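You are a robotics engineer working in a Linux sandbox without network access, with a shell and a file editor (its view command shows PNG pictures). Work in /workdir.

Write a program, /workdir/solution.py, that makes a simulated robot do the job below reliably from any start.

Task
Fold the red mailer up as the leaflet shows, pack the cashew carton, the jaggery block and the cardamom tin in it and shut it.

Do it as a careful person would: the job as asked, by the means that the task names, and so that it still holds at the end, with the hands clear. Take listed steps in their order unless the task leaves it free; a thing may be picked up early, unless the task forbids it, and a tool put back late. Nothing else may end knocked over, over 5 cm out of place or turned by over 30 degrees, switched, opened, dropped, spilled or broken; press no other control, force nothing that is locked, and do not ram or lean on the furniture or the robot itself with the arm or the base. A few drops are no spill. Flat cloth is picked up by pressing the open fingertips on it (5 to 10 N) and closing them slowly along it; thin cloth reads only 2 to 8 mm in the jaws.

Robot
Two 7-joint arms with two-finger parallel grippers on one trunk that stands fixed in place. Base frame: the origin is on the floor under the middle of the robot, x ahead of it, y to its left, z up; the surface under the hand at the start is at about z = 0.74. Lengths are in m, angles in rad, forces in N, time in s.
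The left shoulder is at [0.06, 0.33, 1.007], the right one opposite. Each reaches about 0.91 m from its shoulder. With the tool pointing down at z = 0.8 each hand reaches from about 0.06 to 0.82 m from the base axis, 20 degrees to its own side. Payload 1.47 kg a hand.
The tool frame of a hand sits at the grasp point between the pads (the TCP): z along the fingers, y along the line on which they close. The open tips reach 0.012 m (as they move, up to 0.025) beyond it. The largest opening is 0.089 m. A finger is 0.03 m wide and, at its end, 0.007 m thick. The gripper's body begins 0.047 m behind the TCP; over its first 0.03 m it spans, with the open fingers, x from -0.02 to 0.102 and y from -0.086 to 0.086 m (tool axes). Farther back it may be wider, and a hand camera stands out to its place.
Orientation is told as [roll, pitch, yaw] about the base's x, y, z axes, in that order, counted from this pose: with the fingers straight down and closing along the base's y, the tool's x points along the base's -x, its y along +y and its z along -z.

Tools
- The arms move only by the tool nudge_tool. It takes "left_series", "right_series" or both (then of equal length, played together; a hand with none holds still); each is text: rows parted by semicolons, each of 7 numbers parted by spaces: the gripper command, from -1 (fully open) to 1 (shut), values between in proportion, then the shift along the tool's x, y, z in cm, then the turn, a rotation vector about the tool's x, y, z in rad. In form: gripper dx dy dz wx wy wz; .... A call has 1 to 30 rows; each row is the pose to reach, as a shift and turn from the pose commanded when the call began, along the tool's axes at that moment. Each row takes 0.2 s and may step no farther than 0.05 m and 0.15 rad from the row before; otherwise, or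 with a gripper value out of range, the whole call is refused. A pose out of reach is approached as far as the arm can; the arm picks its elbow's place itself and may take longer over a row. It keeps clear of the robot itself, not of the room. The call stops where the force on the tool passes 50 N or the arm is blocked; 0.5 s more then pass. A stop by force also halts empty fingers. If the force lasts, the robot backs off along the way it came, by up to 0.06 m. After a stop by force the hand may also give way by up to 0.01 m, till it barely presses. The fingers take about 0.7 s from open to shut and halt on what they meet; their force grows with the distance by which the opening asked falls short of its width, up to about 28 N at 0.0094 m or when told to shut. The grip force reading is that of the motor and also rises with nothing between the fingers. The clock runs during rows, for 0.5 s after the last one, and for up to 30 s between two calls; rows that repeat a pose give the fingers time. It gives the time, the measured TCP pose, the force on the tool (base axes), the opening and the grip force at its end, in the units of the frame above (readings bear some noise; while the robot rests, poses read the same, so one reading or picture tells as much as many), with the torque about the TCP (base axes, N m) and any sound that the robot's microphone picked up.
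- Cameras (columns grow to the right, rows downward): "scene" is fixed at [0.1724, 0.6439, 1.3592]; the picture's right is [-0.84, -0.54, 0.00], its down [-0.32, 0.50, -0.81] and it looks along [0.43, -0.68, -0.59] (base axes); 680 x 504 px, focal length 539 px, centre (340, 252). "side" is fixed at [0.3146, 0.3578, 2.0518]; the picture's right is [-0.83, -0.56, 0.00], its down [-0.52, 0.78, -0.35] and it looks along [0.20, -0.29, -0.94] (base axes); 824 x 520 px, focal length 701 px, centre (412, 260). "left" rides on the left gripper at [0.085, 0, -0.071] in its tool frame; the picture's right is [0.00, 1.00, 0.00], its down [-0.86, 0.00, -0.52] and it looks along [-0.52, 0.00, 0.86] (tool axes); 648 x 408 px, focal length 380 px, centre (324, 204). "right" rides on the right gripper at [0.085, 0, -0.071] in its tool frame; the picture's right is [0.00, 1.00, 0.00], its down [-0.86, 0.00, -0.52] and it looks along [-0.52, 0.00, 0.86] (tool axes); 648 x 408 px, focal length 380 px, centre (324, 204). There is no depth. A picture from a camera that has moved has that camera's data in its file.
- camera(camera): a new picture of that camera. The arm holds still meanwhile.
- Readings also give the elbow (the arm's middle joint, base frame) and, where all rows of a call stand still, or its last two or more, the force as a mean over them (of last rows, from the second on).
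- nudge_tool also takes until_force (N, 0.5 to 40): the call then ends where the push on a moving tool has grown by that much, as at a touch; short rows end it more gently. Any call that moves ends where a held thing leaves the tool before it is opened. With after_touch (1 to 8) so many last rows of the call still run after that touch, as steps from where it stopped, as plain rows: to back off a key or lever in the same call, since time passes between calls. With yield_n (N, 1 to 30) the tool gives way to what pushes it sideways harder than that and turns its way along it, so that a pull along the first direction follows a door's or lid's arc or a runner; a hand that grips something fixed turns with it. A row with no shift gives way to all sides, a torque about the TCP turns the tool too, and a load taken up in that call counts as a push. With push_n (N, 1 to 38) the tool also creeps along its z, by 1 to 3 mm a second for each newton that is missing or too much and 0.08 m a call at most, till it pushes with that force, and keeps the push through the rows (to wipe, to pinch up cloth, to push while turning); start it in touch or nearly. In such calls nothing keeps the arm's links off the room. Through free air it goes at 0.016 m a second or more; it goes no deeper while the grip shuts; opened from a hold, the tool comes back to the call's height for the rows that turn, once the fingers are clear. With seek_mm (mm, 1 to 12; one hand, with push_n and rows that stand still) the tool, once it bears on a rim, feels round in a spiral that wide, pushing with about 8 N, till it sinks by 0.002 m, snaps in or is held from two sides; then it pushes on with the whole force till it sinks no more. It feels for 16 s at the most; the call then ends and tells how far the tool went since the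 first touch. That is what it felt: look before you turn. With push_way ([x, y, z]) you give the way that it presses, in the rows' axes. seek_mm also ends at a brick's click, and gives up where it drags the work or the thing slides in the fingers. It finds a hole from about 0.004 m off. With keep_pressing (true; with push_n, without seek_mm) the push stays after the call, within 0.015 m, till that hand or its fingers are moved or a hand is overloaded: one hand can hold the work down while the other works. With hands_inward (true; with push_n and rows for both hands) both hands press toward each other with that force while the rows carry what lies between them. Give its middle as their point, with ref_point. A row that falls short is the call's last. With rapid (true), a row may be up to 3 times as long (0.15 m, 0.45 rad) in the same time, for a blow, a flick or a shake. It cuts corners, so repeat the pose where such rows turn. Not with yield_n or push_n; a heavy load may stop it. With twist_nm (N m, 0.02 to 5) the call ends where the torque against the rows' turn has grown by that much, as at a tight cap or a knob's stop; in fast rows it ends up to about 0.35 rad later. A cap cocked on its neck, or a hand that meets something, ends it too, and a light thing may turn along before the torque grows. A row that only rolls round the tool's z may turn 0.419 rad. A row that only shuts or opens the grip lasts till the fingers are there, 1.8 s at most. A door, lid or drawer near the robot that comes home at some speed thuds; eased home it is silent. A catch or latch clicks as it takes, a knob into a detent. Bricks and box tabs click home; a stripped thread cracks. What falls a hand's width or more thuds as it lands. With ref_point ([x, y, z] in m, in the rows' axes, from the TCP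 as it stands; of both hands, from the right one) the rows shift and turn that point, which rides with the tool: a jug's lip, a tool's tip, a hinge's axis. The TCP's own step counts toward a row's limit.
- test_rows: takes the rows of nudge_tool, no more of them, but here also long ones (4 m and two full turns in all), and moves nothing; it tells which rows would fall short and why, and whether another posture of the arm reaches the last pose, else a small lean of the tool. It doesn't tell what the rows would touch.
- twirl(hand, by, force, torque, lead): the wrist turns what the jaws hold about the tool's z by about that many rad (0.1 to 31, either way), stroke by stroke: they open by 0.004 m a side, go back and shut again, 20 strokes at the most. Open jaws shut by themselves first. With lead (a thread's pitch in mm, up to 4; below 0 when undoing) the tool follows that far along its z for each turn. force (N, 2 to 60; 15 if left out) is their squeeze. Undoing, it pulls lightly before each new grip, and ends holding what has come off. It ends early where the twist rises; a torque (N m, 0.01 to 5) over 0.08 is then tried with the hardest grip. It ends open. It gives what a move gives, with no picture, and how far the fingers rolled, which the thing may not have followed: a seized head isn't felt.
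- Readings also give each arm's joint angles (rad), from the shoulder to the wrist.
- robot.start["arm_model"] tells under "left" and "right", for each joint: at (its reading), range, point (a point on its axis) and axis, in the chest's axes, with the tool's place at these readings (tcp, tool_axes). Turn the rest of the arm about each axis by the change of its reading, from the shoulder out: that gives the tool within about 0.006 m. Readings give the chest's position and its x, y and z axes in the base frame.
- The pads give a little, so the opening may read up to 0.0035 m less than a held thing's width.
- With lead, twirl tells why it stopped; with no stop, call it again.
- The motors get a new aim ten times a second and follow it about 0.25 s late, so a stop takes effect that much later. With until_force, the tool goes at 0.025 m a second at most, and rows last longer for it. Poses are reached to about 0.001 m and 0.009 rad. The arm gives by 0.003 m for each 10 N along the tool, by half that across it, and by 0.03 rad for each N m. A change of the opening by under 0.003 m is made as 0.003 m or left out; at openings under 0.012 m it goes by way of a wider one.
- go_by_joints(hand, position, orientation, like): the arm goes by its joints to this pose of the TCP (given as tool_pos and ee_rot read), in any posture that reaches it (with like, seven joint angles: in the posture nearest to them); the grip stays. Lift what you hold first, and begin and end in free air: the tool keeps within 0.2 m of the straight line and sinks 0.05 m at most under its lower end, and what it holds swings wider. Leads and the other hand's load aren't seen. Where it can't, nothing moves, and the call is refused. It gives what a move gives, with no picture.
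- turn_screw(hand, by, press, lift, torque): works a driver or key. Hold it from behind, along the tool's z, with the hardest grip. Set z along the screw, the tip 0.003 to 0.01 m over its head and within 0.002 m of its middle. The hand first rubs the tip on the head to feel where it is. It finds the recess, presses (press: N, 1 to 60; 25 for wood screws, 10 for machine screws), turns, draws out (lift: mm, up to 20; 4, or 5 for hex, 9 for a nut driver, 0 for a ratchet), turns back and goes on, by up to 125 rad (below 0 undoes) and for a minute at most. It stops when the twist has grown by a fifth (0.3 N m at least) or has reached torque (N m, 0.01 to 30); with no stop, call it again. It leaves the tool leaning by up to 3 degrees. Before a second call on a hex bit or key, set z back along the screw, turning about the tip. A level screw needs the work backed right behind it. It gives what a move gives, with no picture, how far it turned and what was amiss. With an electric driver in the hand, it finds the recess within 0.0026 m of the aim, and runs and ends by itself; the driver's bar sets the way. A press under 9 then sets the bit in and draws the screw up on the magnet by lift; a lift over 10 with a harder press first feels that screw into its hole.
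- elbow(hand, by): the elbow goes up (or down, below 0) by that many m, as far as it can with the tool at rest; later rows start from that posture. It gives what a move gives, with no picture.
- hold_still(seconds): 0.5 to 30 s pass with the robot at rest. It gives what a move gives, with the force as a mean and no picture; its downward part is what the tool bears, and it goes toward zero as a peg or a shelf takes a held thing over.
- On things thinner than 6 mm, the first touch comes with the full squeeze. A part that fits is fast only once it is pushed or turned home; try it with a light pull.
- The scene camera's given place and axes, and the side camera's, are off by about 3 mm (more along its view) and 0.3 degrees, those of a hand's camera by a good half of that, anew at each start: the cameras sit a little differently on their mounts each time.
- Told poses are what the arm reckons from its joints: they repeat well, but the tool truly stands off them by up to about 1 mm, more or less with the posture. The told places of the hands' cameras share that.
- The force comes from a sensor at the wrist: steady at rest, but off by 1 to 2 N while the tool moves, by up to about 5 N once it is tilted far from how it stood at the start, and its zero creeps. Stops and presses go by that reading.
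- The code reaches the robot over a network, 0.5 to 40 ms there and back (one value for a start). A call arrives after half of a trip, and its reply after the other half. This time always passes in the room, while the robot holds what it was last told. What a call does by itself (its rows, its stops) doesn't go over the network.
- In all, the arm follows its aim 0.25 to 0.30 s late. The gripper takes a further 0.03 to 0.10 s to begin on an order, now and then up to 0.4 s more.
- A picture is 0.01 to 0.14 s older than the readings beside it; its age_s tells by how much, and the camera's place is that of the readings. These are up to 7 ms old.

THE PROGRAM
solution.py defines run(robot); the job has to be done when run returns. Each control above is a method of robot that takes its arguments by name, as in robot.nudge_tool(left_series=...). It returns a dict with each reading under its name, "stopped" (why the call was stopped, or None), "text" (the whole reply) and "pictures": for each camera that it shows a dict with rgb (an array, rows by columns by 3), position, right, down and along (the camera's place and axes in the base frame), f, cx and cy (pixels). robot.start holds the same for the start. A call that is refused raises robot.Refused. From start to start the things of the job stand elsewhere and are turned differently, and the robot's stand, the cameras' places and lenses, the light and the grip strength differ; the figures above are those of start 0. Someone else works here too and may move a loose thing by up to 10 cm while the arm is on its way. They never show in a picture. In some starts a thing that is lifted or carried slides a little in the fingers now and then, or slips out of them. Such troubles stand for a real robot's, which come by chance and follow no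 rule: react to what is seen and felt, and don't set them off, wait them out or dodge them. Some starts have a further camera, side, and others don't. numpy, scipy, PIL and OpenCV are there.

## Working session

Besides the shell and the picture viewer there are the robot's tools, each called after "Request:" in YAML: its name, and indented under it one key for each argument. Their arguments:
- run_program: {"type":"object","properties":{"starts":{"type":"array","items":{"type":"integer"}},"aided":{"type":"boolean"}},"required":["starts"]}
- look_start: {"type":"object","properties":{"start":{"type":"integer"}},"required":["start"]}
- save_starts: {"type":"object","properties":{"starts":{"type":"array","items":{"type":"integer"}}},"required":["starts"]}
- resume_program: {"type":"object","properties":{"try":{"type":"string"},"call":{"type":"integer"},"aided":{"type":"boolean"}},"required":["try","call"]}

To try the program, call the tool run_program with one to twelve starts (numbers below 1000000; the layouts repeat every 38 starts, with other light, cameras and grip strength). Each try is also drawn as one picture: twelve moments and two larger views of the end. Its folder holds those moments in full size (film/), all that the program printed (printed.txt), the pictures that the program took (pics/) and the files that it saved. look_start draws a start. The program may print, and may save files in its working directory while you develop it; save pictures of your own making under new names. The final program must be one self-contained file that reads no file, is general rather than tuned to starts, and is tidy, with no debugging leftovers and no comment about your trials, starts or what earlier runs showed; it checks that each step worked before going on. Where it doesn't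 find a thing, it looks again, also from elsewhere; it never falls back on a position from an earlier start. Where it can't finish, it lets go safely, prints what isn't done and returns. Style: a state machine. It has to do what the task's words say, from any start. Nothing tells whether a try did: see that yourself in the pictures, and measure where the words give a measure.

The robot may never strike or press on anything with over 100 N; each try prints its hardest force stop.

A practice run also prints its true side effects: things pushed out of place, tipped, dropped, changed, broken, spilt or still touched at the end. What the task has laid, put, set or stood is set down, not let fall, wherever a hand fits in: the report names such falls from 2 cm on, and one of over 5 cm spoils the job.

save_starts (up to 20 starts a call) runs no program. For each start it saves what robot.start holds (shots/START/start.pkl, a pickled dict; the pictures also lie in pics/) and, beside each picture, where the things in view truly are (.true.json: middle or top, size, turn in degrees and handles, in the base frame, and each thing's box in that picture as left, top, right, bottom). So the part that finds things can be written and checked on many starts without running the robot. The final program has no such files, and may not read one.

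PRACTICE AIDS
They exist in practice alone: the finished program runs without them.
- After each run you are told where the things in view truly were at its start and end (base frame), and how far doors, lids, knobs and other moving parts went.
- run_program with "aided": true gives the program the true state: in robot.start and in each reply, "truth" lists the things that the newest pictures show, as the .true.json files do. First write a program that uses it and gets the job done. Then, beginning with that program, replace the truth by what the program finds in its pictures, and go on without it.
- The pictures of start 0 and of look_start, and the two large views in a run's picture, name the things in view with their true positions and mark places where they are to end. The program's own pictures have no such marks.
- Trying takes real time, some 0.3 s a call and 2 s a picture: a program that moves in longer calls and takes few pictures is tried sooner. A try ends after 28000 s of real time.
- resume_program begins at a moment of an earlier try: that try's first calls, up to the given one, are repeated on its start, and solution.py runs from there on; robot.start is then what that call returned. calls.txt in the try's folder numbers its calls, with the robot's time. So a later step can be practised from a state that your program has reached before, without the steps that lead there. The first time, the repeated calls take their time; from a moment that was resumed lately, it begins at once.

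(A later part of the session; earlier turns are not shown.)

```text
truly, at the end (base frame, m): red mailer middle [0.543, 0.079, 0.741], turned -86.0 degrees; red mailer left wall top middle [0.537, 0.169, 0.81], turned to 85.9 degrees (shut 90.0, open 0.0); red mailer left lid wing middle [0.538, 0.161, 0.782], turned to 89.1 degrees (shut 90.0, open 0.0); red mailer left outer wall middle [0.536, 0.172, 0.776], turned to 89.6 degrees (shut 90.0, open 0.0); red mailer left inner wall middle [0.537, 0.165, 0.777], turned to 93.4 degrees (shut 90.0, open 0.0); red mailer right wall top middle [0.55, -0.011, 0.81], turned to 82.2 degrees (shut 90.0, open 0.0); red mailer lid middle [0.544, 0.079, 0.807], turned to 91.2 degrees (shut 90.0, open 0.0); red mailer right lid wing middle [0.551, -0.003, 0.782], turned to 89.1 degrees (shut 90.0, open 0.0); red mailer right front ear middle [0.517, -0.013, 0.775], turned to 89.5 degrees (shut 90.0, open 0.0); red mailer right inner wall middle [0.55, -0.007, 0.777], turned to 97.2 degrees (shut 90.0, open 0.0); red mailer right outer wall middle [0.55, -0.014, 0.776], turned to 89.6 degrees (shut 90.0, open 0.0); red mailer back wall middle [0.602, 0.083, 0.776], turned to 91.1 degrees (shut 90.0, open 0.0); red mailer tuck flap middle [0.487, 0.075, 0.774], turned to 88.4 degrees (shut 90.0, open 0.0); red mailer front wall middle [0.484, 0.075, 0.775], turned to 89.2 degrees (shut 90.0, open 0.0); goods board middle [0.587, -0.31, 0.744], turned -7.0 degrees; blue napkin middle [0.693, 0.519, 0.754], its own corners [[0.714, 0.549, 0.741], [0.768, 0.497, 0.742], [0.74, 0.467, 0.749], [0.601, 0.601, 0.741]], 33% lying open
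truly, parts that move: red mailer front wall turns from 90 (shut) to 0 (open) degrees: 0 at the start, 0 to 138.1 on the way, 89.2 at the end; red mailer right front ear turns from 90 (shut) to 0 (open) degrees: -0 at the start, -6.5 to 152.9 on the way, 89.5 at the end; red mailer right outer wall turns from 90 (shut) to 0 (open) degrees: -0 at the start, -0.2 to 90.4 on the way, 89.6 at the end; red mailer left front ear turns from 90 (shut) to 0 (open) degrees: -0 at the start, -6.5 to 152.4 on the way, 89.5 at the end; red mailer back wall turns from 90 (shut) to 0 (open) degrees: -0 at the start, -0 to 91.1 on the way, 91.1 at the end; red mailer left outer wall turns from 90 (shut) to 0 (open) degrees: -0 at the start, -0 to 90.4 on the way, 89.6 at the end; red mailer right wall top turns from 90 (shut) to 0 (open) degrees: 0 at the start, -2.9 to 86.7 on the way, 82.2 at the end; red mailer right back ear turns from 90 (shut) to 0 (open) degrees: 0 at the start, -7.2 to 148.8 on the way, 89.5 at the end
The mailer is folded, packed and shut.
end F=89 B=91 lfe=90 lbe=90 lO=90 lT=86 lI=93 lW=89 rfe=90 rO=90 rI=97 L=91 rbe=90 rT=82 K=88 rW=89

start 31: the program ran to its end; ended at 812 s after 413 calls; force stops 0; side effects: none; picture: runs/069_start31/film.png
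truly, at the start (base frame, m): red mailer middle [0.53, 0.184, 0.741], turned -72.0 degrees; cashew carton middle [0.607, -0.235, 0.758], turned 107.0 degrees; red mailer inside top [0.534, 0.185, 0.743], turned -72.0 degrees; jaggery block middle [0.696, -0.203, 0.758], turned 114.0 degrees; cardamom tin middle [0.517, -0.267, 0.758], turned 110.0 degrees; goods board middle [0.607, -0.235, 0.744], turned 110.0 degrees; red mailer front wall middle [0.441, 0.156, 0.741], turned to 0.0 degrees (shut 90.0, open 0.0); red mailer right front ear middle [0.478, 0.045, 0.741], turned to -0.0 degrees (shut 90.0, open 0.0); red mailer left front ear middle [0.407, 0.267, 0.741], turned to -0.0 degrees (shut 90.0, open 0.0); red mailer right outer wall middle [0.569, 0.062, 0.741], turned to -0.0 degrees (shut 90.0, open 0.0); red mailer left outer wall middle [0.491, 0.305, 0.741], turned to -0.0 degrees (shut 90.0, open 0.0); red mailer right wall top middle [0.58, 0.027, 0.741], turned to 0.0 degrees (shut 90.0, open 0.0); red mailer back wall middle [0.618, 0.212, 0.741], turned to -0.0 degrees (shut 90.0, open 0.0); red mailer left wall top middle [0.479, 0.341, 0.741], turned to 0.0 degrees (shut 90.0, open 0.0); red mailer right inner wall middle [0.591, -0.008, 0.741], turned to 0.0 degrees (shut 90.0, open 0.0); red mailer right back ear middle [0.652, 0.101, 0.741], turned to 0.0 degrees (shut 90.0, open 0.0)
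truly, at the end (base frame, m): red mailer middle [0.544, 0.079, 0.741], turned -88.0 degrees; red mailer left wall top middle [0.54, 0.169, 0.81], turned to 84.8 degrees (shut 90.0, open 0.0); red mailer left lid wing middle [0.542, 0.161, 0.782], turned to 89.1 degrees (shut 90.0, open 0.0); red mailer left outer wall middle [0.54, 0.172, 0.776], turned to 89.6 degrees (shut 90.0, open 0.0); red mailer left inner wall middle [0.54, 0.165, 0.777], turned to 94.6 degrees (shut 90.0, open 0.0); red mailer left front ear middle [0.507, 0.168, 0.775], turned to 89.5 degrees (shut 90.0, open 0.0); red mailer right wall top middle [0.547, -0.011, 0.81], turned to 84.9 degrees (shut 90.0, open 0.0); red mailer lid middle [0.544, 0.079, 0.807], turned to 91.2 degrees (shut 90.0, open 0.0); red mailer right lid wing middle [0.548, -0.003, 0.782], turned to 89.1 degrees (shut 90.0, open 0.0); red mailer right front ear middle [0.514, -0.012, 0.775], turned to 89.5 degrees (shut 90.0, open 0.0); red mailer right inner wall middle [0.547, -0.007, 0.777], turned to 94.5 degrees (shut 90.0, open 0.0); red mailer right outer wall middle [0.547, -0.014, 0.776], turned to 89.6 degrees (shut 90.0, open 0.0); red mailer back wall middle [0.602, 0.081, 0.776], turned to 91.1 degrees (shut 90.0, open 0.0); red mailer tuck flap middle [0.487, 0.077, 0.774], turned to 88.5 degrees (shut 90.0, open 0.0); red mailer front wall middle [0.484, 0.077, 0.775], turned to 89.2 degrees (shut 90.0, open 0.0); goods board middle [0.607, -0.235, 0.744], turned 110.0 degrees
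truly, parts that move: red mailer front wall turns from 90 (shut) to 0 (open) degrees: 0 at the start, 0 to 137.5 on the way, 89.2 at the end; red mailer right front ear turns from 90 (shut) to 0 (open) degrees: -0 at the start, -5.4 to 154.3 on the way, 89.5 at the end; red mailer left front ear turns from 90 (shut) to 0 (open) degrees: -0 at the start, -5.4 to 152.9 on the way, 89.5 at the end; red mailer right outer wall turns from 90 (shut) to 0 (open) degrees: -0 at the start, -0.2 to 90.5 on the way, 89.6 at the end; red mailer left outer wall turns from 90 (shut) to 0 (open) degrees: -0 at the start, -0 to 90.4 on the way, 89.6 at the end; red mailer right wall top turns from 90 (shut) to 0 (open) degrees: 0 at the start, -2.5 to 89.4 on the way, 84.9 at the end; red mailer back wall turns from 90 (shut) to 0 (open) degrees: -0 at the start, -0 to 91.1 on the way, 91.1 at the end; red mailer left wall top turns from 90 (shut) to 0 (open) degrees: 0 at the start, -2.7 to 86 on the way, 84.8 at the end
The mailer is folded, packed and shut.
end F=89 B=91 lfe=90 lbe=90 lO=90 lT=85 lI=95 rfe=90 rO=90 rI=94 rT=85 L=91 lW=89 rbe=90 K=88 rW=89

start 33: the program ran to its end; ended at 744 s after 386 calls; force stops 0; side effects: none; picture: runs/069_start33/film.png
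truly, at the start (base frame, m): red mailer middle [0.453, 0.125, 0.741], turned -85.0 degrees; cashew carton middle [0.479, -0.294, 0.758], turned 122.0 degrees; red mailer inside top [0.457, 0.126, 0.743], turned -85.0 degrees; jaggery block middle [0.557, -0.24, 0.758], turned 129.0 degrees; cardamom tin middle [0.401, -0.348, 0.758], turned 125.0 degrees; red mailer front wall middle [0.361, 0.117, 0.741], turned to 0.0 degrees (shut 90.0, open 0.0); red mailer back wall middle [0.546, 0.134, 0.741], turned to -0.0 degrees (shut 90.0, open 0.0); red mailer right outer wall middle [0.464, -0.002, 0.741], turned to -0.0 degrees (shut 90.0, open 0.0); red mailer right front ear middle [0.372, 0.001, 0.741], turned to -0.0 degrees (shut 90.0, open 0.0); red mailer right back ear middle [0.555, 0.018, 0.741], turned to 0.0 degrees (shut 90.0, open 0.0); red mailer right wall top middle [0.468, -0.039, 0.741], turned to 0.0 degrees (shut 90.0, open 0.0); red mailer left outer wall middle [0.442, 0.252, 0.741], turned to -0.0 degrees (shut 90.0, open 0.0); red mailer left front ear middle [0.351, 0.233, 0.741], turned to -0.0 degrees (shut 90.0, open 0.0); red mailer left back ear middle [0.534, 0.249, 0.741], turned to 0.0 degrees (shut 90.0, open 0.0); red mailer right inner wall middle [0.471, -0.075, 0.741], turned to 0.0 degrees (shut 90.0, open 0.0); red mailer left wall top middle [0.438, 0.29, 0.741], turned to 0.0 degrees (shut 90.0, open 0.0)
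truly, at the end (base frame, m): red mailer middle [0.548, 0.079, 0.741], turned -86.0 degrees; red mailer left wall top middle [0.542, 0.169, 0.81], turned to 87.0 degrees (shut 90.0, open 0.0); red mailer left lid wing middle [0.543, 0.162, 0.782], turned to 89.1 degrees (shut 90.0, open 0.0); red mailer left outer wall middle [0.541, 0.173, 0.776], turned to 89.6 degrees (shut 90.0, open 0.0); red mailer left inner wall middle [0.542, 0.166, 0.776], turned to 92.4 degrees (shut 90.0, open 0.0); red mailer right wall top middle [0.554, -0.01, 0.81], turned to 80.3 degrees (shut 90.0, open 0.0); red mailer lid middle [0.548, 0.08, 0.807], turned to 91.2 degrees (shut 90.0, open 0.0); red mailer right front ear middle [0.521, -0.013, 0.775], turned to 89.5 degrees (shut 90.0, open 0.0); red mailer right lid wing middle [0.554, -0.003, 0.782], turned to 89.1 degrees (shut 90.0, open 0.0); red mailer right inner wall middle [0.554, -0.007, 0.777], turned to 99.0 degrees (shut 90.0, open 0.0); red mailer right outer wall middle [0.554, -0.014, 0.776], turned to 89.7 degrees (shut 90.0, open 0.0); red mailer back wall middle [0.606, 0.083, 0.776], turned to 91.1 degrees (shut 90.0, open 0.0); red mailer tuck flap middle [0.491, 0.076, 0.774], turned to 88.4 degrees (shut 90.0, open 0.0); red mailer front wall middle [0.488, 0.075, 0.775], turned to 89.2 degrees (shut 90.0, open 0.0); goods board middle [0.479, -0.294, 0.744], turned 125.0 degrees; blue napkin middle [0.692, 0.519, 0.754], its own corners [[0.714, 0.55, 0.741], [0.767, 0.498, 0.742], [0.74, 0.467, 0.749], [0.6, 0.602, 0.741]], 33% lying open
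truly, parts that move: red mailer front wall turns from 90 (shut) to 0 (open) degrees: 0 at the start, 0 to 138.5 on the way, 89.2 at the end; red mailer back wall turns from 90 (shut) to 0 (open) degrees: -0 at the start, -0 to 91.1 on the way, 91.1 at the end; red mailer right outer wall turns from 90 (shut) to 0 (open) degrees: -0 at the start, -0.1 to 90.5 on the way, 89.7 at the end; red mailer right front ear turns from 90 (shut) to 0 (open) degrees: -0 at the start, -7.3 to 155 on the way, 89.5 at the end; red mailer right back ear turns from 90 (shut) to 0 (open) degrees: 0 at the start, -6.9 to 148.3 on the way, 89.5 at the end; red mailer right wall top turns from 90 (shut) to 0 (open) degrees: 0 at the start, -2.6 to 85 on the way, 80.3 at the end; red mailer left outer wall turns from 90 (shut) to 0 (open) degrees: -0 at the start, -0 to 90.5 on the way, 89.6 at the end; red mailer left front ear turns from 90 (shut) to 0 (open) degrees: -0 at the start, -7.3 to 152.3 on the way, 89.5 at the end
The mailer is folded, packed and shut.
end F=89 B=91 lfe=90 lbe=90 lO=90 lT=87 lI=92 rfe=90 rO=90 rI=99 rT=80 L=91 rbe=90 rW=89 K=88 lW=89

start 35: the program ran to its end; ended at 753 s after 391 calls; force stops 0; side effects: none; picture: runs/069_start35/film.png
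truly, at the start (base frame, m): red mailer middle [0.416, 0.125, 0.741], turned -92.0 degrees; cashew carton middle [0.582, -0.309, 0.758], turned -177.0 degrees; red mailer inside top [0.42, 0.125, 0.743], turned -92.0 degrees; jaggery block middle [0.573, -0.214, 0.758], turned -170.0 degrees; cardamom tin middle [0.591, -0.403, 0.758], turned -174.0 degrees; red mailer back wall middle [0.509, 0.122, 0.741], turned to -0.0 degrees (shut 90.0, open 0.0); red mailer left outer wall middle [0.42, 0.253, 0.741], turned to -0.0 degrees (shut 90.0, open 0.0); red mailer front wall middle [0.323, 0.128, 0.741], turned to 0.0 degrees (shut 90.0, open 0.0); red mailer left back ear middle [0.511, 0.239, 0.741], turned to 0.0 degrees (shut 90.0, open 0.0); red mailer right outer wall middle [0.412, -0.002, 0.741], turned to -0.0 degrees (shut 90.0, open 0.0); red mailer right back ear middle [0.504, 0.006, 0.741], turned to 0.0 degrees (shut 90.0, open 0.0); red mailer left wall top middle [0.421, 0.29, 0.741], turned to 0.0 degrees (shut 90.0, open 0.0); red mailer left front ear middle [0.328, 0.245, 0.741], turned to -0.0 degrees (shut 90.0, open 0.0); red mailer lid middle [0.6, 0.12, 0.741], turned to -0.0 degrees (shut 90.0, open 0.0); red mailer right front ear middle [0.321, 0.012, 0.741], turned to -0.0 degrees (shut 90.0, open 0.0); red mailer right wall top middle [0.411, -0.039, 0.741], turned to 0.0 degrees (shut 90.0, open 0.0)
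truly, at the end (base frame, m): red mailer middle [0.55, 0.08, 0.741], turned -86.0 degrees; red mailer left wall top middle [0.543, 0.169, 0.81], turned to 83.9 degrees (shut 90.0, open 0.0); red mailer left lid wing middle [0.545, 0.162, 0.782], turned to 89.1 degrees (shut 90.0, open 0.0); red mailer left outer wall middle [0.543, 0.173, 0.776], turned to 89.6 degrees (shut 90.0, open 0.0); red mailer left inner wall middle [0.544, 0.166, 0.777], turned to 95.5 degrees (shut 90.0, open 0.0); red mailer right wall top middle [0.557, -0.01, 0.81], turned to 83.5 degrees (shut 90.0, open 0.0); red mailer lid middle [0.551, 0.08, 0.807], turned to 91.2 degrees (shut 90.0, open 0.0); red mailer right front ear middle [0.524, -0.013, 0.775], turned to 89.5 degrees (shut 90.0, open 0.0); red mailer right lid wing middle [0.558, -0.003, 0.782], turned to 89.1 degrees (shut 90.0, open 0.0); red mailer right inner wall middle [0.557, -0.007, 0.777], turned to 95.9 degrees (shut 90.0, open 0.0); red mailer right outer wall middle [0.558, -0.014, 0.776], turned to 89.6 degrees (shut 90.0, open 0.0); red mailer tuck flap middle [0.494, 0.075, 0.774], turned to 88.4 degrees (shut 90.0, open 0.0); red mailer front wall middle [0.491, 0.075, 0.775], turned to 89.1 degrees (shut 90.0, open 0.0); red mailer back wall middle [0.608, 0.084, 0.776], turned to 91.1 degrees (shut 90.0, open 0.0); goods board middle [0.582, -0.309, 0.744], turned -174.0 degrees; blue napkin middle [0.692, 0.519, 0.754], its own corners [[0.714, 0.55, 0.741], [0.767, 0.498, 0.742], [0.74, 0.467, 0.749], [0.6, 0.602, 0.741]], 33% lying open
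truly, parts that move: red mailer back wall turns from 90 (shut) to 0 (open) degrees: -0 at the start, -0 to 91.1 on the way, 91.1 at the end; red mailer left outer wall turns from 90 (shut) to 0 (open) degrees: -0 at the start, -0 to 90.4 on the way, 89.6 at the end; red mailer front wall turns from 90 (shut) to 0 (open) degrees: 0 at the start, 0 to 138.1 on the way, 89.1 at the end; red mailer left back ear turns from 90 (shut) to 0 (open) degrees: 0 at the start, -6.8 to 149.9 on the way, 89.5 at the end; red mailer right outer wall turns from 90 (shut) to 0 (open) degrees: -0 at the start, -0 to 90.5 on the way, 89.6 at the end; red mailer right back ear turns from 90 (shut) to 0 (open) degrees: 0 at the start, -6.8 to 151.8 on the way, 89.5 at the end; red mailer left wall top turns from 90 (shut) to 0 (open) degrees: 0 at the start, -2.7 to 85.2 on the way, 83.9 at the end; red mailer left front ear turns from 90 (shut) to 0 (open) degrees: -0 at the start, -6.6 to 152.7 on the way, 89.5 at the end
The mailer is folded, packed and shut.
end F=89 B=91 lfe=90 lbe=90 lO=90 lT=84 lI=96 rO=90 rT=84 rI=96 rfe=90 L=91 rbe=90 rW=89 lW=89 K=88

start 36: the program ran to its end; ended at 748 s after 389 calls; force stops 0; side effects: none; picture: runs/069_start36/film.png
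truly, at the start (base frame, m): red mailer middle [0.502, 0.13, 0.741], turned -91.0 degrees; cashew carton middle [0.606, -0.249, 0.758], turned 29.0 degrees; red mailer inside top [0.506, 0.13, 0.743], turned -91.0 degrees; jaggery block middle [0.657, -0.329, 0.758], turned 36.0 degrees; cardamom tin middle [0.556, -0.168, 0.758], turned 32.0 degrees; red mailer front wall middle [0.409, 0.132, 0.741], turned to 0.0 degrees (shut 90.0, open 0.0); red mailer right front ear middle [0.409, 0.015, 0.741], turned to -0.0 degrees (shut 90.0, open 0.0); red mailer left front ear middle [0.412, 0.248, 0.741], turned to -0.0 degrees (shut 90.0, open 0.0); red mailer right inner wall middle [0.499, -0.071, 0.741], turned to 0.0 degrees (shut 90.0, open 0.0); red mailer right outer wall middle [0.5, 0.003, 0.741], turned to -0.0 degrees (shut 90.0, open 0.0); red mailer left outer wall middle [0.503, 0.258, 0.741], turned to -0.0 degrees (shut 90.0, open 0.0); goods board middle [0.606, -0.249, 0.744], turned 32.0 degrees; red mailer right wall top middle [0.5, -0.034, 0.741], turned to 0.0 degrees (shut 90.0, open 0.0); red mailer left wall top middle [0.504, 0.295, 0.741], turned to 0.0 degrees (shut 90.0, open 0.0); red mailer back wall middle [0.595, 0.129, 0.741], turned to -0.0 degrees (shut 90.0, open 0.0); red mailer left inner wall middle [0.504, 0.332, 0.741], turned to 0.0 degrees (shut 90.0, open 0.0)
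truly, at the end (base frame, m): red mailer middle [0.561, 0.133, 0.741], turned -85.0 degrees; red mailer left wall top middle [0.553, 0.222, 0.81], turned to 85.6 degrees (shut 90.0, open 0.0); red mailer left lid wing middle [0.555, 0.215, 0.782], turned to 89.1 degrees (shut 90.0, open 0.0); red mailer left outer wall middle [0.553, 0.226, 0.776], turned to 89.6 degrees (shut 90.0, open 0.0); red mailer left inner wall middle [0.554, 0.219, 0.777], turned to 93.8 degrees (shut 90.0, open 0.0); red mailer right wall top middle [0.569, 0.043, 0.81], turned to 86.6 degrees (shut 90.0, open 0.0); red mailer lid middle [0.561, 0.133, 0.807], turned to 91.2 degrees (shut 90.0, open 0.0); red mailer right front ear middle [0.536, 0.04, 0.775], turned to 89.5 degrees (shut 90.0, open 0.0); red mailer right lid wing middle [0.569, 0.051, 0.782], turned to 89.1 degrees (shut 90.0, open 0.0); red mailer tuck flap middle [0.505, 0.128, 0.774], turned to 88.4 degrees (shut 90.0, open 0.0); red mailer front wall middle [0.502, 0.127, 0.775], turned to 89.2 degrees (shut 90.0, open 0.0); red mailer right inner wall middle [0.569, 0.046, 0.776], turned to 92.8 degrees (shut 90.0, open 0.0); red mailer right outer wall middle [0.569, 0.039, 0.776], turned to 89.6 degrees (shut 90.0, open 0.0); red mailer back wall middle [0.619, 0.138, 0.776], turned to 91.1 degrees (shut 90.0, open 0.0); goods board middle [0.606, -0.249, 0.744], turned 32.0 degrees; blue napkin middle [0.692, 0.569, 0.754], its own corners [[0.714, 0.6, 0.741], [0.767, 0.548, 0.742], [0.74, 0.517, 0.749], [0.6, 0.652, 0.741]], 33% lying open
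truly, parts that move: red mailer front wall turns from 90 (shut) to 0 (open) degrees: 0 at the start, 0 to 137.6 on the way, 89.2 at the end; red mailer right front ear turns from 90 (shut) to 0 (open) degrees: -0 at the start, -5.6 to 152.5 on the way, 89.5 at the end; red mailer left front ear turns from 90 (shut) to 0 (open) degrees: -0 at the start, -5.6 to 152.3 on the way, 89.5 at the end; red mailer right inner wall turns from 90 (shut) to 0 (open) degrees: 0 at the start, 0 to 140.5 on the way, 92.8 at the end; red mailer right outer wall turns from 90 (shut) to 0 (open) degrees: -0 at the start, -0.3 to 90.5 on the way, 89.6 at the end; red mailer left outer wall turns from 90 (shut) to 0 (open) degrees: -0 at the start, -0 to 90.5 on the way, 89.6 at the end; red mailer right wall top turns from 90 (shut) to 0 (open) degrees: 0 at the start, -2.6 to 90.7 on the way, 86.6 at the end; red mailer left wall top turns from 90 (shut) to 0 (open) degrees: 0 at the start, -2.8 to 88 on the way, 85.6 at the end
The mailer is folded, packed and shut.
end F=89 B=91 lfe=90 lbe=90 lO=90 lT=86 lI=94 rfe=90 rO=90 rI=93 rT=87 rbe=90 rW=89 L=91 lW=89 K=88
```

```bash
cd /workdir && cat dev/lg.sh && for s in 23 26 27 28; do echo "== $s"; grep "^## " runs/069_start$s/log.txt | cut -c1-150; done
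```

```text
#!/bin/bash
# lg.sh RUN START from to [width]
grep -v "^\[[0-9]*\] [0-9]*s find_" /workdir/runs/$1_start$2/log.txt | awk -v a=$3 -v b=$4 '{ if (match($0,/^\[[0-9]+\]/)) n=substr($0,2,RLENGTH-2)+0; if (n>=a && n<=b) print }' | sed -e "$([ -z "$Q" ] && echo 's/ q\[[^]]*\]//g' || echo 's/zzz//')" -e 's/ m\[0 0 0\]//' -e 's/out of reach, approached as far as the arm can/OOR/' -e 's/ (1 is at the shoulder)//' | cut -c1-${5:-260}
== 23
## >> survey [0] 0s
## >> raise_front [6] 4s
## raise_front: stopped in row 5 (right hand): the force on the tool passed its limit at 50 N (the readings are from after the stop); the commanded po
## >> raise_front [47] 87s
## >> square_up [78] 148s
## >> raise_back [84] 166s
## >> fold_left_ears [142] 267s
## >> fold_right_ears [164] 319s
## >> raise_right_wall [184] 363s
## >> close_right_wall [210] 412s
## >> slide_over [243] 506s
## >> close_left_wall [254] 525s
## >> pack [290] 591s
## >> pack [317] 641s
## >> pack [323] 642s
## >> pack [344] 676s
## >> pack [350] 677s
## >> pack [371] 709s
## >> pack [377] 710s
## >> slide_away [377] 710s
## >> fold_wings [385] 734s
## >> crease_tuck [399] 763s
## >> shut_lid [417] 795s
## The mailer is folded, packed and shut.
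## end F=89 B=91 lfe=90 lbe=90 lO=90 lT=85 lI=95 rfe=90 rO=90 rI=92 rT=87 L=91 rbe=90 rW=89 K=88 lW=89
== 26
## >> survey [0] 0s
## >> raise_front [6] 4s
## >> square_up [38] 88s
## >> raise_back [44] 105s
## >> fold_left_ears [102] 211s
## >> fold_right_ears [123] 260s
## >> raise_right_wall [143] 304s
## >> close_right_wall [169] 350s
## >> slide_over [203] 437s
## >> close_left_wall [214] 457s
## >> pack [250] 525s
## >> pack [277] 575s
## >> pack [283] 576s
## >> pack [304] 608s
## >> pack [310] 609s
## pack: the right hand cannot get there
## >> pack [324] 632s
## >> pack [351] 680s
## >> pack [357] 681s
## >> slide_away [357] 681s
## >> fold_wings [363] 698s
## >> crease_tuck [377] 727s
## >> shut_lid [395] 760s
## The mailer is folded, packed and shut.
## end F=89 B=91 L=91 lfe=90 lbe=90 lO=90 lT=86 lI=94 lW=89 rfe=90 rI=94 rO=90 rbe=90 rT=85 K=88 rW=89
== 27
## >> survey [0] 0s
## >> raise_front [6] 4s
## >> square_up [38] 88s
## >> raise_back [44] 106s
## >> fold_left_ears [102] 210s
## >> fold_right_ears [124] 261s
## >> raise_right_wall [144] 303s
## >> close_right_wall [170] 349s
## >> slide_over [200] 407s
## >> close_left_wall [211] 425s
## >> pack [247] 493s
## >> pack [274] 543s
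## >> pack [280] 544s
## >> pack [301] 580s
## >> pack [307] 581s
## pack: the right hand cannot get there
## >> pack [321] 605s
## >> pack [348] 650s
## >> pack [354] 651s
## >> slide_away [354] 651s
## >> fold_wings [360] 667s
## >> crease_tuck [374] 698s
## >> shut_lid [392] 732s
## The mailer is folded, packed and shut.
## end F=89 B=91 lfe=90 lbe=90 lO=90 lT=84 lI=96 rfe=90 rT=80 rI=99 rO=90 rbe=90 rW=89 L=91 K=88 lW=89
== 28
## >> survey [0] 0s
## >> raise_front [6] 4s
## >> square_up [39] 86s
## >> raise_back [45] 105s
## >> fold_left_ears [103] 208s
## >> fold_right_ears [125] 257s
## >> raise_right_wall [145] 301s
## >> close_right_wall [171] 347s
## >> slide_over [202] 427s
## >> close_left_wall [213] 446s
## >> pack [249] 514s
## pack: the left hand cannot get there
## letting go: the left hand cannot get there
## >> pack [265] 540s
## >> pack [292] 585s
## >> pack [298] 586s
## pack: what the hand held slipped out
## >> pack [327] 628s
## >> pack [358] 676s
## >> pack [379] 700s
## >> pack [385] 702s
## >> pack [406] 734s
## >> pack [412] 736s
## >> slide_away [412] 736s
## >> fold_wings [418] 751s
## >> crease_tuck [432] 780s
## >> shut_lid [450] 819s
## The mailer is folded, packed and shut.
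## end F=89 B=91 lfe=90 lO=90 lT=86 rfe=90 rbe=90 rO=90 rT=84 rI=96 L=91 rW=89 lbe=90 lI=94 lW=89 K=88
```

```bash
cd /workdir && cat src/d_job.py | sed -n 1,420p
```

```text
# ---------------------------------------------------------------- folding moves

class Flap:
    """A panel as one hand folds it: by its far edge, `radius` from the crease at `hinge`.

    `way` is where the flat panel extends; `face` is how far ahead of and above the middle
    of the fingertips they meet the card.
    """

    def __init__(self, hand, hinge, way, radius, face, roll, out=0.0):
        self.hand, self.hinge, self.way, self.radius = hand, vec(*hinge, 0), vec(*way, 0), radius
        self.face, self.roll, self.out = face, roll, out

    def at(self, along, z):
        p = self.hand.leaned(pose(*(self.hinge + self.way * (along + self.face[0])), self.roll, self.out))
        return p + pose(z=max(z, dip(p) + 2))

    def behind(self, angle):
        """The pose that pushes the panel to this angle."""
        depth, slack = np.interp(angle, [20, 90], [22, 11]), np.interp(angle, [20, 45], [3, 0])
        radius = self.radius - (np.interp(angle, [90, 130], [depth, max(depth, self.radius - 115)]) if angle > 90 else 0)
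        height = CARD / 2 + radius * sin(angle) - (depth if angle <= 90 else CARD / 2 * cos(angle))
        return self.at(radius * cos(angle) + CARD / 2 * sin(angle) + slack, height - self.face[1])

    def arc(self, start, end, pace):
        """Poses that follow the edge from where the hand is, `pace` apart."""
        first = self.hand.aim()
        return [first + pose(*self.radius * (self.way * (cos(a) - cos(start)) + UP * (sin(a) - sin(start))))
                for a in steps(start, end, np.degrees(pace / self.radius))]

    def stroke(self, force, height, angle):
        """Push against the panel's edge, which lies this high, and lift it to this angle by friction."""
        hand, start = self.hand, np.degrees(np.arcsin(height / self.radius))
        along, z = self.radius * cos(start), max(height - 15, 0)
        hand.move(self.at(along + 14, z + 45), self.at(along + 8, z + 15))
        hand.move(self.at(along + 8, z) + pose(z=3), step=10)
        if height <= 15 and not hand.touch(10, 2):  # beyond the table's edge
            hand.shift(z=0.8 - hand.here()[2] + dip(hand.here()))
        hand.shift(*-4 * self.way + UP * min(0.3, hand.give(-force * self.way)[2] - 0.5), step=5)
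        for _ in range(3):
            hand.push(-force * self.way, *[hand.aim()] * 5)
            miss = (hand.here() - self.at(along, 0))[:3] @ self.way
            if hand.force() @ self.way > force / 2 or miss < -5:
                break
        check(abs(miss) < 9 and hand.force() @ self.way > force / 2, 'the edge is not where it was seen')
        hand.push(-force * self.way, *self.arc(start, angle, 4))

    def pry(self, angle):
        """Lift the flat panel to this angle, stroke after stroke until the fingers still feel it there."""
        for attempt in range(5):
            self.stroke(13, min(attempt, 1) * 5, angle)
            if self.hand.force() @ self.way > 1.6:
                return
            self.leave(angle)
        raise Failed('the edge keeps slipping off the fingers')

    def leave(self, angle):
        self.hand.shift(*self.way * (24 + self.radius * (1 - cos(angle))))
        self.hand.settle()

    def crease(self, start, end, seconds):
        """Bend the panel well past upright and hold it there, so that it springs back less."""
        self.hand.move(*map(self.behind, [start, *steps(start, end, 6)]))
        self.hand.wait(seconds)
        self.hand.move(*map(self.behind, steps(end, 55, 9)))


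def behind_ear(end, angle):
    """The pose that pushes the front (end -1) or back (end 1) ear to this angle."""
    along, height, wall = 38, 24, 80
    return pose(SIDE + along * cos(angle) + CARD / 2 * sin(angle) + 12.7,
                end * (HALF_DEPTH + height * cos(wall) - along * sin(angle) * sin(wall) + 9 * cos(angle)),
                height * sin(wall) + along * sin(angle) * cos(wall) - 6.6,
                270, 32, -np.interp(angle, [10, 60], [0, 18]) * (end > 0))


def at_wall(x, z, gap):
    """Over a side wall, leaning so that the palm can press on its top."""
    return pose(x, 14, z, away=-20, gap=gap)


def astride_wall(angle):
    """One finger backs the outer wall; the other rolls the inner wall over to this angle from flat."""
    along, top = np.interp(angle, [100, 180, 200, 220, 245], [28, 33, 40, 50, 62]), 45 + angle / 2
    inner = STRIP + 6.8 * cos(top) + along * cos(angle) + CARD / 2 * sin(angle)
    inner += np.interp(angle, [160, 190], [PAD_THICKNESS, 0])
    outer = np.interp(angle, [100, 180, 195, 215, 240], [160, 125, 114, 100, 98])
    z = WALL + CARD / 2 + 6.8 * sin(top) + along * sin(angle) - CARD / 2 * cos(angle)
    return at_wall((inner + outer) / 2, z + 4, outer - inner)


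def holding_wing(fold, tilt, gap=0.0):
    return pose(LID_SIDE + 42 * cos(fold), *on_lid(tilt, 76, 42 * sin(fold)),
                90 + fold, 15 * cos(fold), -12 * sin(fold) - tilt, gap)


def holding_tuck(tilt, fold, gap=0.0):
    return pose(52, *on_tuck(tilt, fold, 44), 270 - tilt - fold, 90, 0, gap)


def over_lid(y, z, lean, gap):
    """With the fingers closing along the mailer's depth and their lower corners at this height."""
    return pose(14, y, z + PAD_WIDTH / 2 * sin(25), 90, 25, -lean, gap)


def astride_tuck(tilt, fold, along, lean):
    """One fingertip is on the tuck flap, that far along it, and the other one on the lid."""
    tip = vec(*on_tuck(tilt, fold, along, CARD / 2))
    across, normal = vec(cos(lean), sin(lean)), vec(cos(tilt), sin(tilt))
    gap = np.clip((on_lid(tilt, 0, -CARD / 2) - tip) @ normal / (across @ normal), 30 if fold > 90 else 55, 85)
    return over_lid(*tip + across * gap / 2, lean, gap)


def leaning(point, roll, lean, gap):
    """Leaning toward the camera's side, so that the pads stay upright; their corners keep off the ground."""
    return pose(*point, roll, -lean * sin(roll), -lean * cos(roll), gap) + pose(z=max(PAD_WIDTH / 2 * sin(abs(lean)) - 6, 0))


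def finished(side):
    """The folds of a finished side wall."""
    return {f'{side} {name}': angle for name, angle in (('wall', 90), ('top', 84), ('inner', 96), ('front ear', 90), ('back ear', 90))}


SIDE_VIEW = pose(125, -15, 150, 270, 25)
BACK_VIEW = pose(170, 70, 190, 270, 15)
FRONT_VIEW = pose(100, -70, 200, 0, 0, -8)
PACKING_VIEW = pose(170, -15, 170, 270, 22)
INSIDE_VIEW = pose(0, 0, 172, 0, 0, -3, FULL_GAP)
BOX_PLAN = along_outline(PANELS['base'].outline, 20)
FLAT_PLAN = np.vstack([along_outline(panel.outline, 20) for panel in PANELS.values()])


# ---------------------------------------------------------------- the job

Grasp = namedtuple('Grasp', 'pose width lean')
Stage = namedtuple('Stage', 'visits folds undone')  # folds: what a trouble may have left half done
UNFOLDED, UNSHUT = 'the mailer is not folded up, packed or shut', 'the mailer is not shut'
LID_FLAPS = ('left wing', 'right wing', 'tuck')
STATES = {
    'survey': Stage(4, (), UNFOLDED),
    'raise_front': Stage(4, (), UNFOLDED),
    'square_up': Stage(5, (), UNFOLDED),
    'raise_back': Stage(6, ('base',), UNFOLDED),
    'fold_left_ears': Stage(3, ('left front ear', 'left back ear'), UNFOLDED),
    'fold_right_ears': Stage(3, ('right front ear', 'right back ear'), UNFOLDED),
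    'raise_right_wall': Stage(3, finished('right'), UNFOLDED),
    'close_right_wall': Stage(3, finished('right'), UNFOLDED),
    'slide_over': Stage(3, (), UNFOLDED),
    'close_left_wall': Stage(4, finished('left'), UNFOLDED),
    'pack': Stage(26, (), 'the goods are not all packed and the mailer is not shut'),
    'slide_away': Stage(3, (), UNSHUT),
    'fold_wings': Stage(3, LID_FLAPS, UNSHUT),
    'crease_tuck': Stage(6, LID_FLAPS, UNSHUT),
    'shut_lid': Stage(6, LID_FLAPS, UNSHUT)}


class Job:
    """The state machine: each state does one step, checks it and names the next state."""

    def __init__(self, robot):
        self.robot, self.mailer = robot, Mailer()
        self.eyes = Eyes(robot, self.mailer)
        readings = dict(robot.start)
        self.hands = self.left, self.right = [Hand(robot, name, self.mailer, readings) for name in ('left', 'right')]
        self.goods, self.packed = {}, []
        self.board = self.work_place = None
        self.visits, self.corrections = Counter(), Counter()

    def run(self, state='survey'):
        troubled = False
        while state != 'done' and self.visits[state] < STATES[state].visits:
            try:
                if troubled and state != 'survey':
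                    self.take_stock(STATES[state].folds)
                following, troubled = getattr(self, state)(), False
            except (Failed, self.robot.Refused) as trouble:
                print(f'{state}: {trouble}')
                following, troubled = state, True
                self.let_go()
            self.visits[state] += 1
            state = following
        if state == 'done':
            print('The mailer is folded, packed and shut.')
        else:
            self.let_go()
            print('Not done:', STATES[state].undone)

    def let_go(self):
        """Set down what is carried and take both hands off the work, last the one that holds it."""
        for hand in sorted(self.hands, key=lambda hand: hand.force()[2] + 20 * (hand.pinching and hand is self.right)):
            try:
                if hand.pressing:
                    hand.let_up()
                hand.settle()
                if hand.holds_load():
                    hand.touch(hand.aim()[2], 3)
                hand.release(45)
                p = hand.aim()
                hand.move(hand.leaned(pose(*p[:2], max(p[2], 150), *p[3:])), step=20)
                hand.move(hand.leaned(pose(*station(0)[:3], *p[3:])))
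            except (Failed, self.robot.Refused) as trouble:
                print(f'letting go: {trouble}')

    def take_stock(self, folds):
        """After a trouble, look at the mailer from above on both sides."""
        for hand in self.hands:
            hand.rearrange(hand.home())
        x, y, _ = self.mailer.place
        drive({hand: [hand.leaned(hand.on_bench(hand.sign * x + 130, y - 20, 290, 270))] for hand in self.hands})
        self.look({name: self.mailer.folds[name] for name in folds})

    def look(self, folds=None):
        """Measure the mailer anew, expecting these folds. Returns how far it had moved."""
        before = self.mailer.place
        self.eyes.find_mailer(folds or {})
        return norm((self.mailer.place - before) * (1, 1, 2))

    def clear_path(self, plan, room, depth, yaw, most_right):
        """A way for the mailer's plan to a place that leaves `room` free of the goods board."""
        def clearance(points, place):
            return -max(cv2.pointPolygonTest(self.board, tuple(p), True) for p in placed(points, place))

        start = self.mailer.place
        least = min(12, clearance(plan, start) - 2)
        for x in np.arange(most_right, -400, -10):
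            goal = vec(x, depth, yaw)
            for bulge in (0, 30, 60, 90) if clearance(room, goal) > 12 else ():
                path = [start + (goal - start) * t - vec(bulge * sin(180 * t), 0, 0) for t in steps(0, 1, 0.1)]
                if all(clearance(plan, place) > least for place in path):
                    return path
        raise Failed('no room for the mailer beside the goods')

    def survey(self):
        for hand in self.hands:
            hand.rearrange(hand.on_bench(*vec(200, 390, 290) + self.visits['survey'] * vec(-40, 50, 20), gap=hand.gap))
        self.goods, self.board = self.eyes.find_everything()
        return 'raise_front'

    def raise_front(self):
        x, y, yaw = self.mailer.place
        faces_right = yaw > 0.6 * np.degrees(np.arctan2(-x, y))
        folder, holder = self.hands[::-1] if faces_right else self.hands
        edge = Flap(folder, (-27, -HALF_DEPTH), (0, -1), WALL, (15, 0), 180)
        spot = pose(60, 22, 10, 180, 28)
        for _ in range(3):
            drive({holder: [holder.leaned(spot) + pose(50, 30, 90)], folder: [edge.at(WALL + 14, 130)]})
            if self.look() < 15:
                break
        holder.move(holder.leaned(spot) + pose(z=25))
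        holder.hold_down(holder.leaned(spot), 38)
        check(self.look() < 15, 'the mailer has moved')
        if self.mailer.folds['front'] < 16:
            edge.pry(50)
            edge.leave(50)
        wall = Flap(folder, (55, -HALF_DEPTH), (0, -1), WALL, (15, 0), 180)
        folder.move(wall.at(WALL + 8, 45), wall.at(WALL + 8, 4), step=20)
        wall.crease(20, 140, 8 + 6 * self.visits['raise_front'])
        folder.move(folder.leaned(pose(55, -100, 110, 180)), folder.leaned(pose(70, -10, 210, 180)))
        holder.let_up()
        holder.move(holder.leaned(pose(170, 60, 170, 180, 10)))
        self.look({'front': 78})
        check(self.mailer.folds['front'] > 62, 'the front wall does not stay up')
        return 'square_up'

    def square_up(self):
        """Slide the mailer by its front wall to where both hands can work on it."""
        hand, place = self.left, self.mailer.place
        depth = max(np.clip(place[1], 480, 510), placed(FLAT_PLAN, place)[:, 1].min() + 55)
        room = np.vstack([FLAT_PLAN, [(275, -20), (275, 0), (275, 20)]])
        path = self.clear_path(FLAT_PLAN, room, depth, 0, -110)
        grip = pose(25, -HALF_DEPTH, 35, 90)
        self.right.untwist()
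        self.right.move(self.right.on_bench(190, 470, 200, 90))
        hand.untwist()
        hand.move(grip + pose(0, -9, 60, gap=60))
        hand.move(grip + pose(0, -9, gap=60), step=20)
        hand.pinch(grip)
        check(1.5 < hand.opening() < 6, 'the front wall is not between the fingers')
        hand.carry(path)
        hand.release(75)
        self.work_place = path[-1]
        return 'raise_back'

    def raise_back(self):
        """The back wall is lifted by the far edge of a lid wing, which gives the longest lever."""
        left, right = self.hands
        folds = self.mailer.folds
        edge = Flap(left, (108, HALF_DEPTH), (0, 1), 167, (PAD_THICKNESS, 0), 290)
        left.park(270)
        drive({left: [BACK_VIEW], right: [pose(110, 0, 130, 90, 22, gap=30)]})
        self.look()
        if norm((self.mailer.place - self.work_place) * (1, 1, 3)) > 30 and folds['back'] < 45:
            return 'square_up'
        self.hold_base(right, 90, 28)
        folds['base'] = 0
        self.look()
        for attempt in range(6):
            height = max(WALL * sin(folds['back']) + 99 * sin(folds['back'] + folds['lid']), 0)
            if height > 52:
                break
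            check(attempt < 5, 'the back wall does not come off the table')
            left.move(edge.at(185, 120))
            edge.stroke(8.5, height, 42)
            if height > 7:
                left.move(*[p + pose(z=-4, roll=-12, out=8) * min(1, i / 4) for i, p in enumerate(edge.arc(42, 80, 10), 1)])
                left.move(edge.at(120, 130))
            left.move(edge.at(185, 110), BACK_VIEW)
            self.look({'back': 24 if height > 7 else 8, 'lid': 2})
        right.let_up()
        drive({right: [pose(152, -5, 45, 90, 40), pose(152, -8, 30, 180, 45)],
               left: [edge.at(150, 150), edge.at(185, 110), edge.at(185, 60)]})
        right.hold_down(pose(150, -15, 0, 180, 45), 20)
        Flap(left, (106, HALF_DEPTH), (0, 1), 169, (11.5, 8), 278, 8).crease(20, 145, 8 + 8 * self.visits['raise_back'])
        right.let_up()
        drive({right: [pose(160, -10, 110, 180, 45)], left: [pose(200, 160, 140, 270), pose(200, 0, 150, 270, 25), SIDE_VIEW]})
        self.look({'back': 73, 'lid': 8})
        check(folds['back'] > 60, 'the back wall does not stay up')
        return 'fold_left_ears'

    def hold_base(self, hand, roll, force):
        spot = hand.leaned(pose(25, -3, 10, roll, 22, gap=30), (1, 0))
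        hand.move(spot + pose(z=85), spot + pose(z=25), step=30)
        hand.settle()
        hand.hold_down(spot, force)

    def fold_ears(self, hand):
        """Bend both ears of this side in until they stay there; the other hand holds the base."""
        ears = {f'{hand.name} back ear': 1, f'{hand.name} front ear': -1}
        for seconds in (4, 10):
            for end in [end for name, end in ears.items() if self.mailer.folds[name] < 72]:
                start = behind_ear(end, 0)
                hand.move(pose(200, 0, 110, 270, 32), start + pose(55, 25 * end, 60), start + pose(10, 22 * end),
                          *[behind_ear(end, angle) for angle in np.linspace(0, 158, 12)])
                hand.wait(seconds)
                hand.move(*[behind_ear(end, angle) for angle in (125, 92, 60)], behind_ear(end, 60) + pose(50, 0, 70))
            hand.move(SIDE_VIEW)
            self.look(dict.fromkeys(ears, 86))
            if all(self.mailer.folds[name] >= 72 for name in ears):
                return
        raise Failed('an ear does not stay in')

    def fold_left_ears(self):
        self.left.park(270)
        self.right.park(90)
        self.hold_base(self.right, 90, 18)
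        self.fold_ears(self.left)
        self.right.let_up()
        self.right.move(pose(25, -3, 100, 90, 22))
        return 'fold_right_ears'

    def fold_right_ears(self):
        self.right.park(270)
        self.left.park(270)
        self.hold_base(self.left, 270, 36)
        self.fold_ears(self.right)
        return 'raise_right_wall'

    def raise_strip(self, hand):
        """Pry the inner wall off the table, pinch it and haul the outer wall up by it."""
        def hauling(angle, gap=0.0):
            return pose(94 + 74 * cos(angle), -8, 30 + 71 * sin(angle), away=-angle / 18, gap=gap)

        folds = self.mailer.folds
        wall, top, inner = (f'{hand.name} {name}' for name in ('wall', 'top', 'inner'))
        if folds[wall] > 25:
            hand.park(0)
            return
        if folds[top] + folds[inner] < 35:
            edge = Flap(hand, (163, 0), (1, 0), 72, (15, 0), 90)
            hand.park(90)
            edge.pry(45)
            hand.move(pose(200, 0, 50, 90), pose(162, 0, 50, 90), step=12)
            hand.move(pose(240, 0, 50, 90), pose(240, 0, 85, 90))
        else:
            hand.park(0)
        hand.move(pose(192, -8, 85, gap=85))
        hand.move(pose(192, -8, 7, gap=85), pose(186, -8, 7, gap=82), pose(177, -8, 26, gap=60),
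                  hauling(0, 20), hauling(0), hauling(0), step=20)
        check(1.5 < hand.opening() < 8, 'the inner wall is not between the fingers')
        hand.move(*map(hauling, steps(0, 82, 8)))
        hand.move(hauling(82, 40), hauling(55, 60), hauling(55, 60) + pose(z=55), pose(190, -60, 170))
        self.look({wall: 36, inner: 43})
        check(folds[wall] > 25, f'the {wall} did not come up')

    def roll_wall(self, hand, halfway=lambda: None):
        """Roll the inner wall over the ears and squeeze it until its tabs click into their slots."""
        if self.mailer.folds[f'{hand.name} top'] + self.mailer.folds[f'{hand.name} inner'] < 57:
            hand.move(at_wall(250, 140, 65) + pose(roll=15), at_wall(250, 59, 65) + pose(roll=15), at_wall(170, 84, 65),
                      *map(astride_wall, np.linspace(100, 200, 11)))
        else:  # the crease is too soft to draw the outer wall up, so the outer finger scoops it
            scoop = ((225, 140, 15), (225, 55, 15), (150, 55, 0), (125, 66, 0), (85, 76, 0))
            hand.move(*[at_wall(x, z, 60) + pose(0, -14, 0, roll, 40, 14) for x, z, roll in scoop], astride_wall(203), step=25)
        check(hand.force()[2] < 8, 'the fingers did not get astride the wall')
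        halfway()
        hand.clicks = 0
        hand.move(*map(astride_wall, steps(200, 245, 4.5)))
        check(hand.opening() < 55, 'the inner wall is caught between the fingers')
        hand.pinching = True
        for gap in (30, 21, 9, 0):
            hand.move(*[at_wall(95.3 - max(gap + 2, 10.5) / 2, 15, gap)] * 2, step=2)
        self.press_tabs(hand)
        hand.pinching = False
        hand.move(at_wall(SIDE, 18, 13), step=5)
        p = at_wall(SIDE, 18, 36) if hand.clicks >= 2 else at_wall(SIDE - 15, 18, 71)
        hand.move(p, p, p + pose(0, -20, 85), step=25)
        check(hand.clicks >= 2, f'the tabs of the {hand.name} wall did not click home')
        self.mailer.folds.update(finished(hand.name))

    def press_tabs(self, hand):
        """The palm presses the wall down and rocks on it, so that the friction of the pads takes none of the force."""
        def press(force, gap, rock):
            tips = vec(0, 47, -57)  # from where the palm bears
            lead = hand.give(-force / stiffness * UP) * vec(0.7, 0.6, 1)
            p = at_wall(SIDE, 15, gap) + pose(*turned(rock) @ tips - tips + lead, away=-rock)
            hand.move(p, p, step=1.5)

        stiffness = 1.1
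        rocking = [(35, 7, 5), (35, 7, -5), (37, 7, 5), (39, 7, -5), (36, 13, 0), (36, 0, 5), (41, 7, -5), (15, 7, 0)]
```

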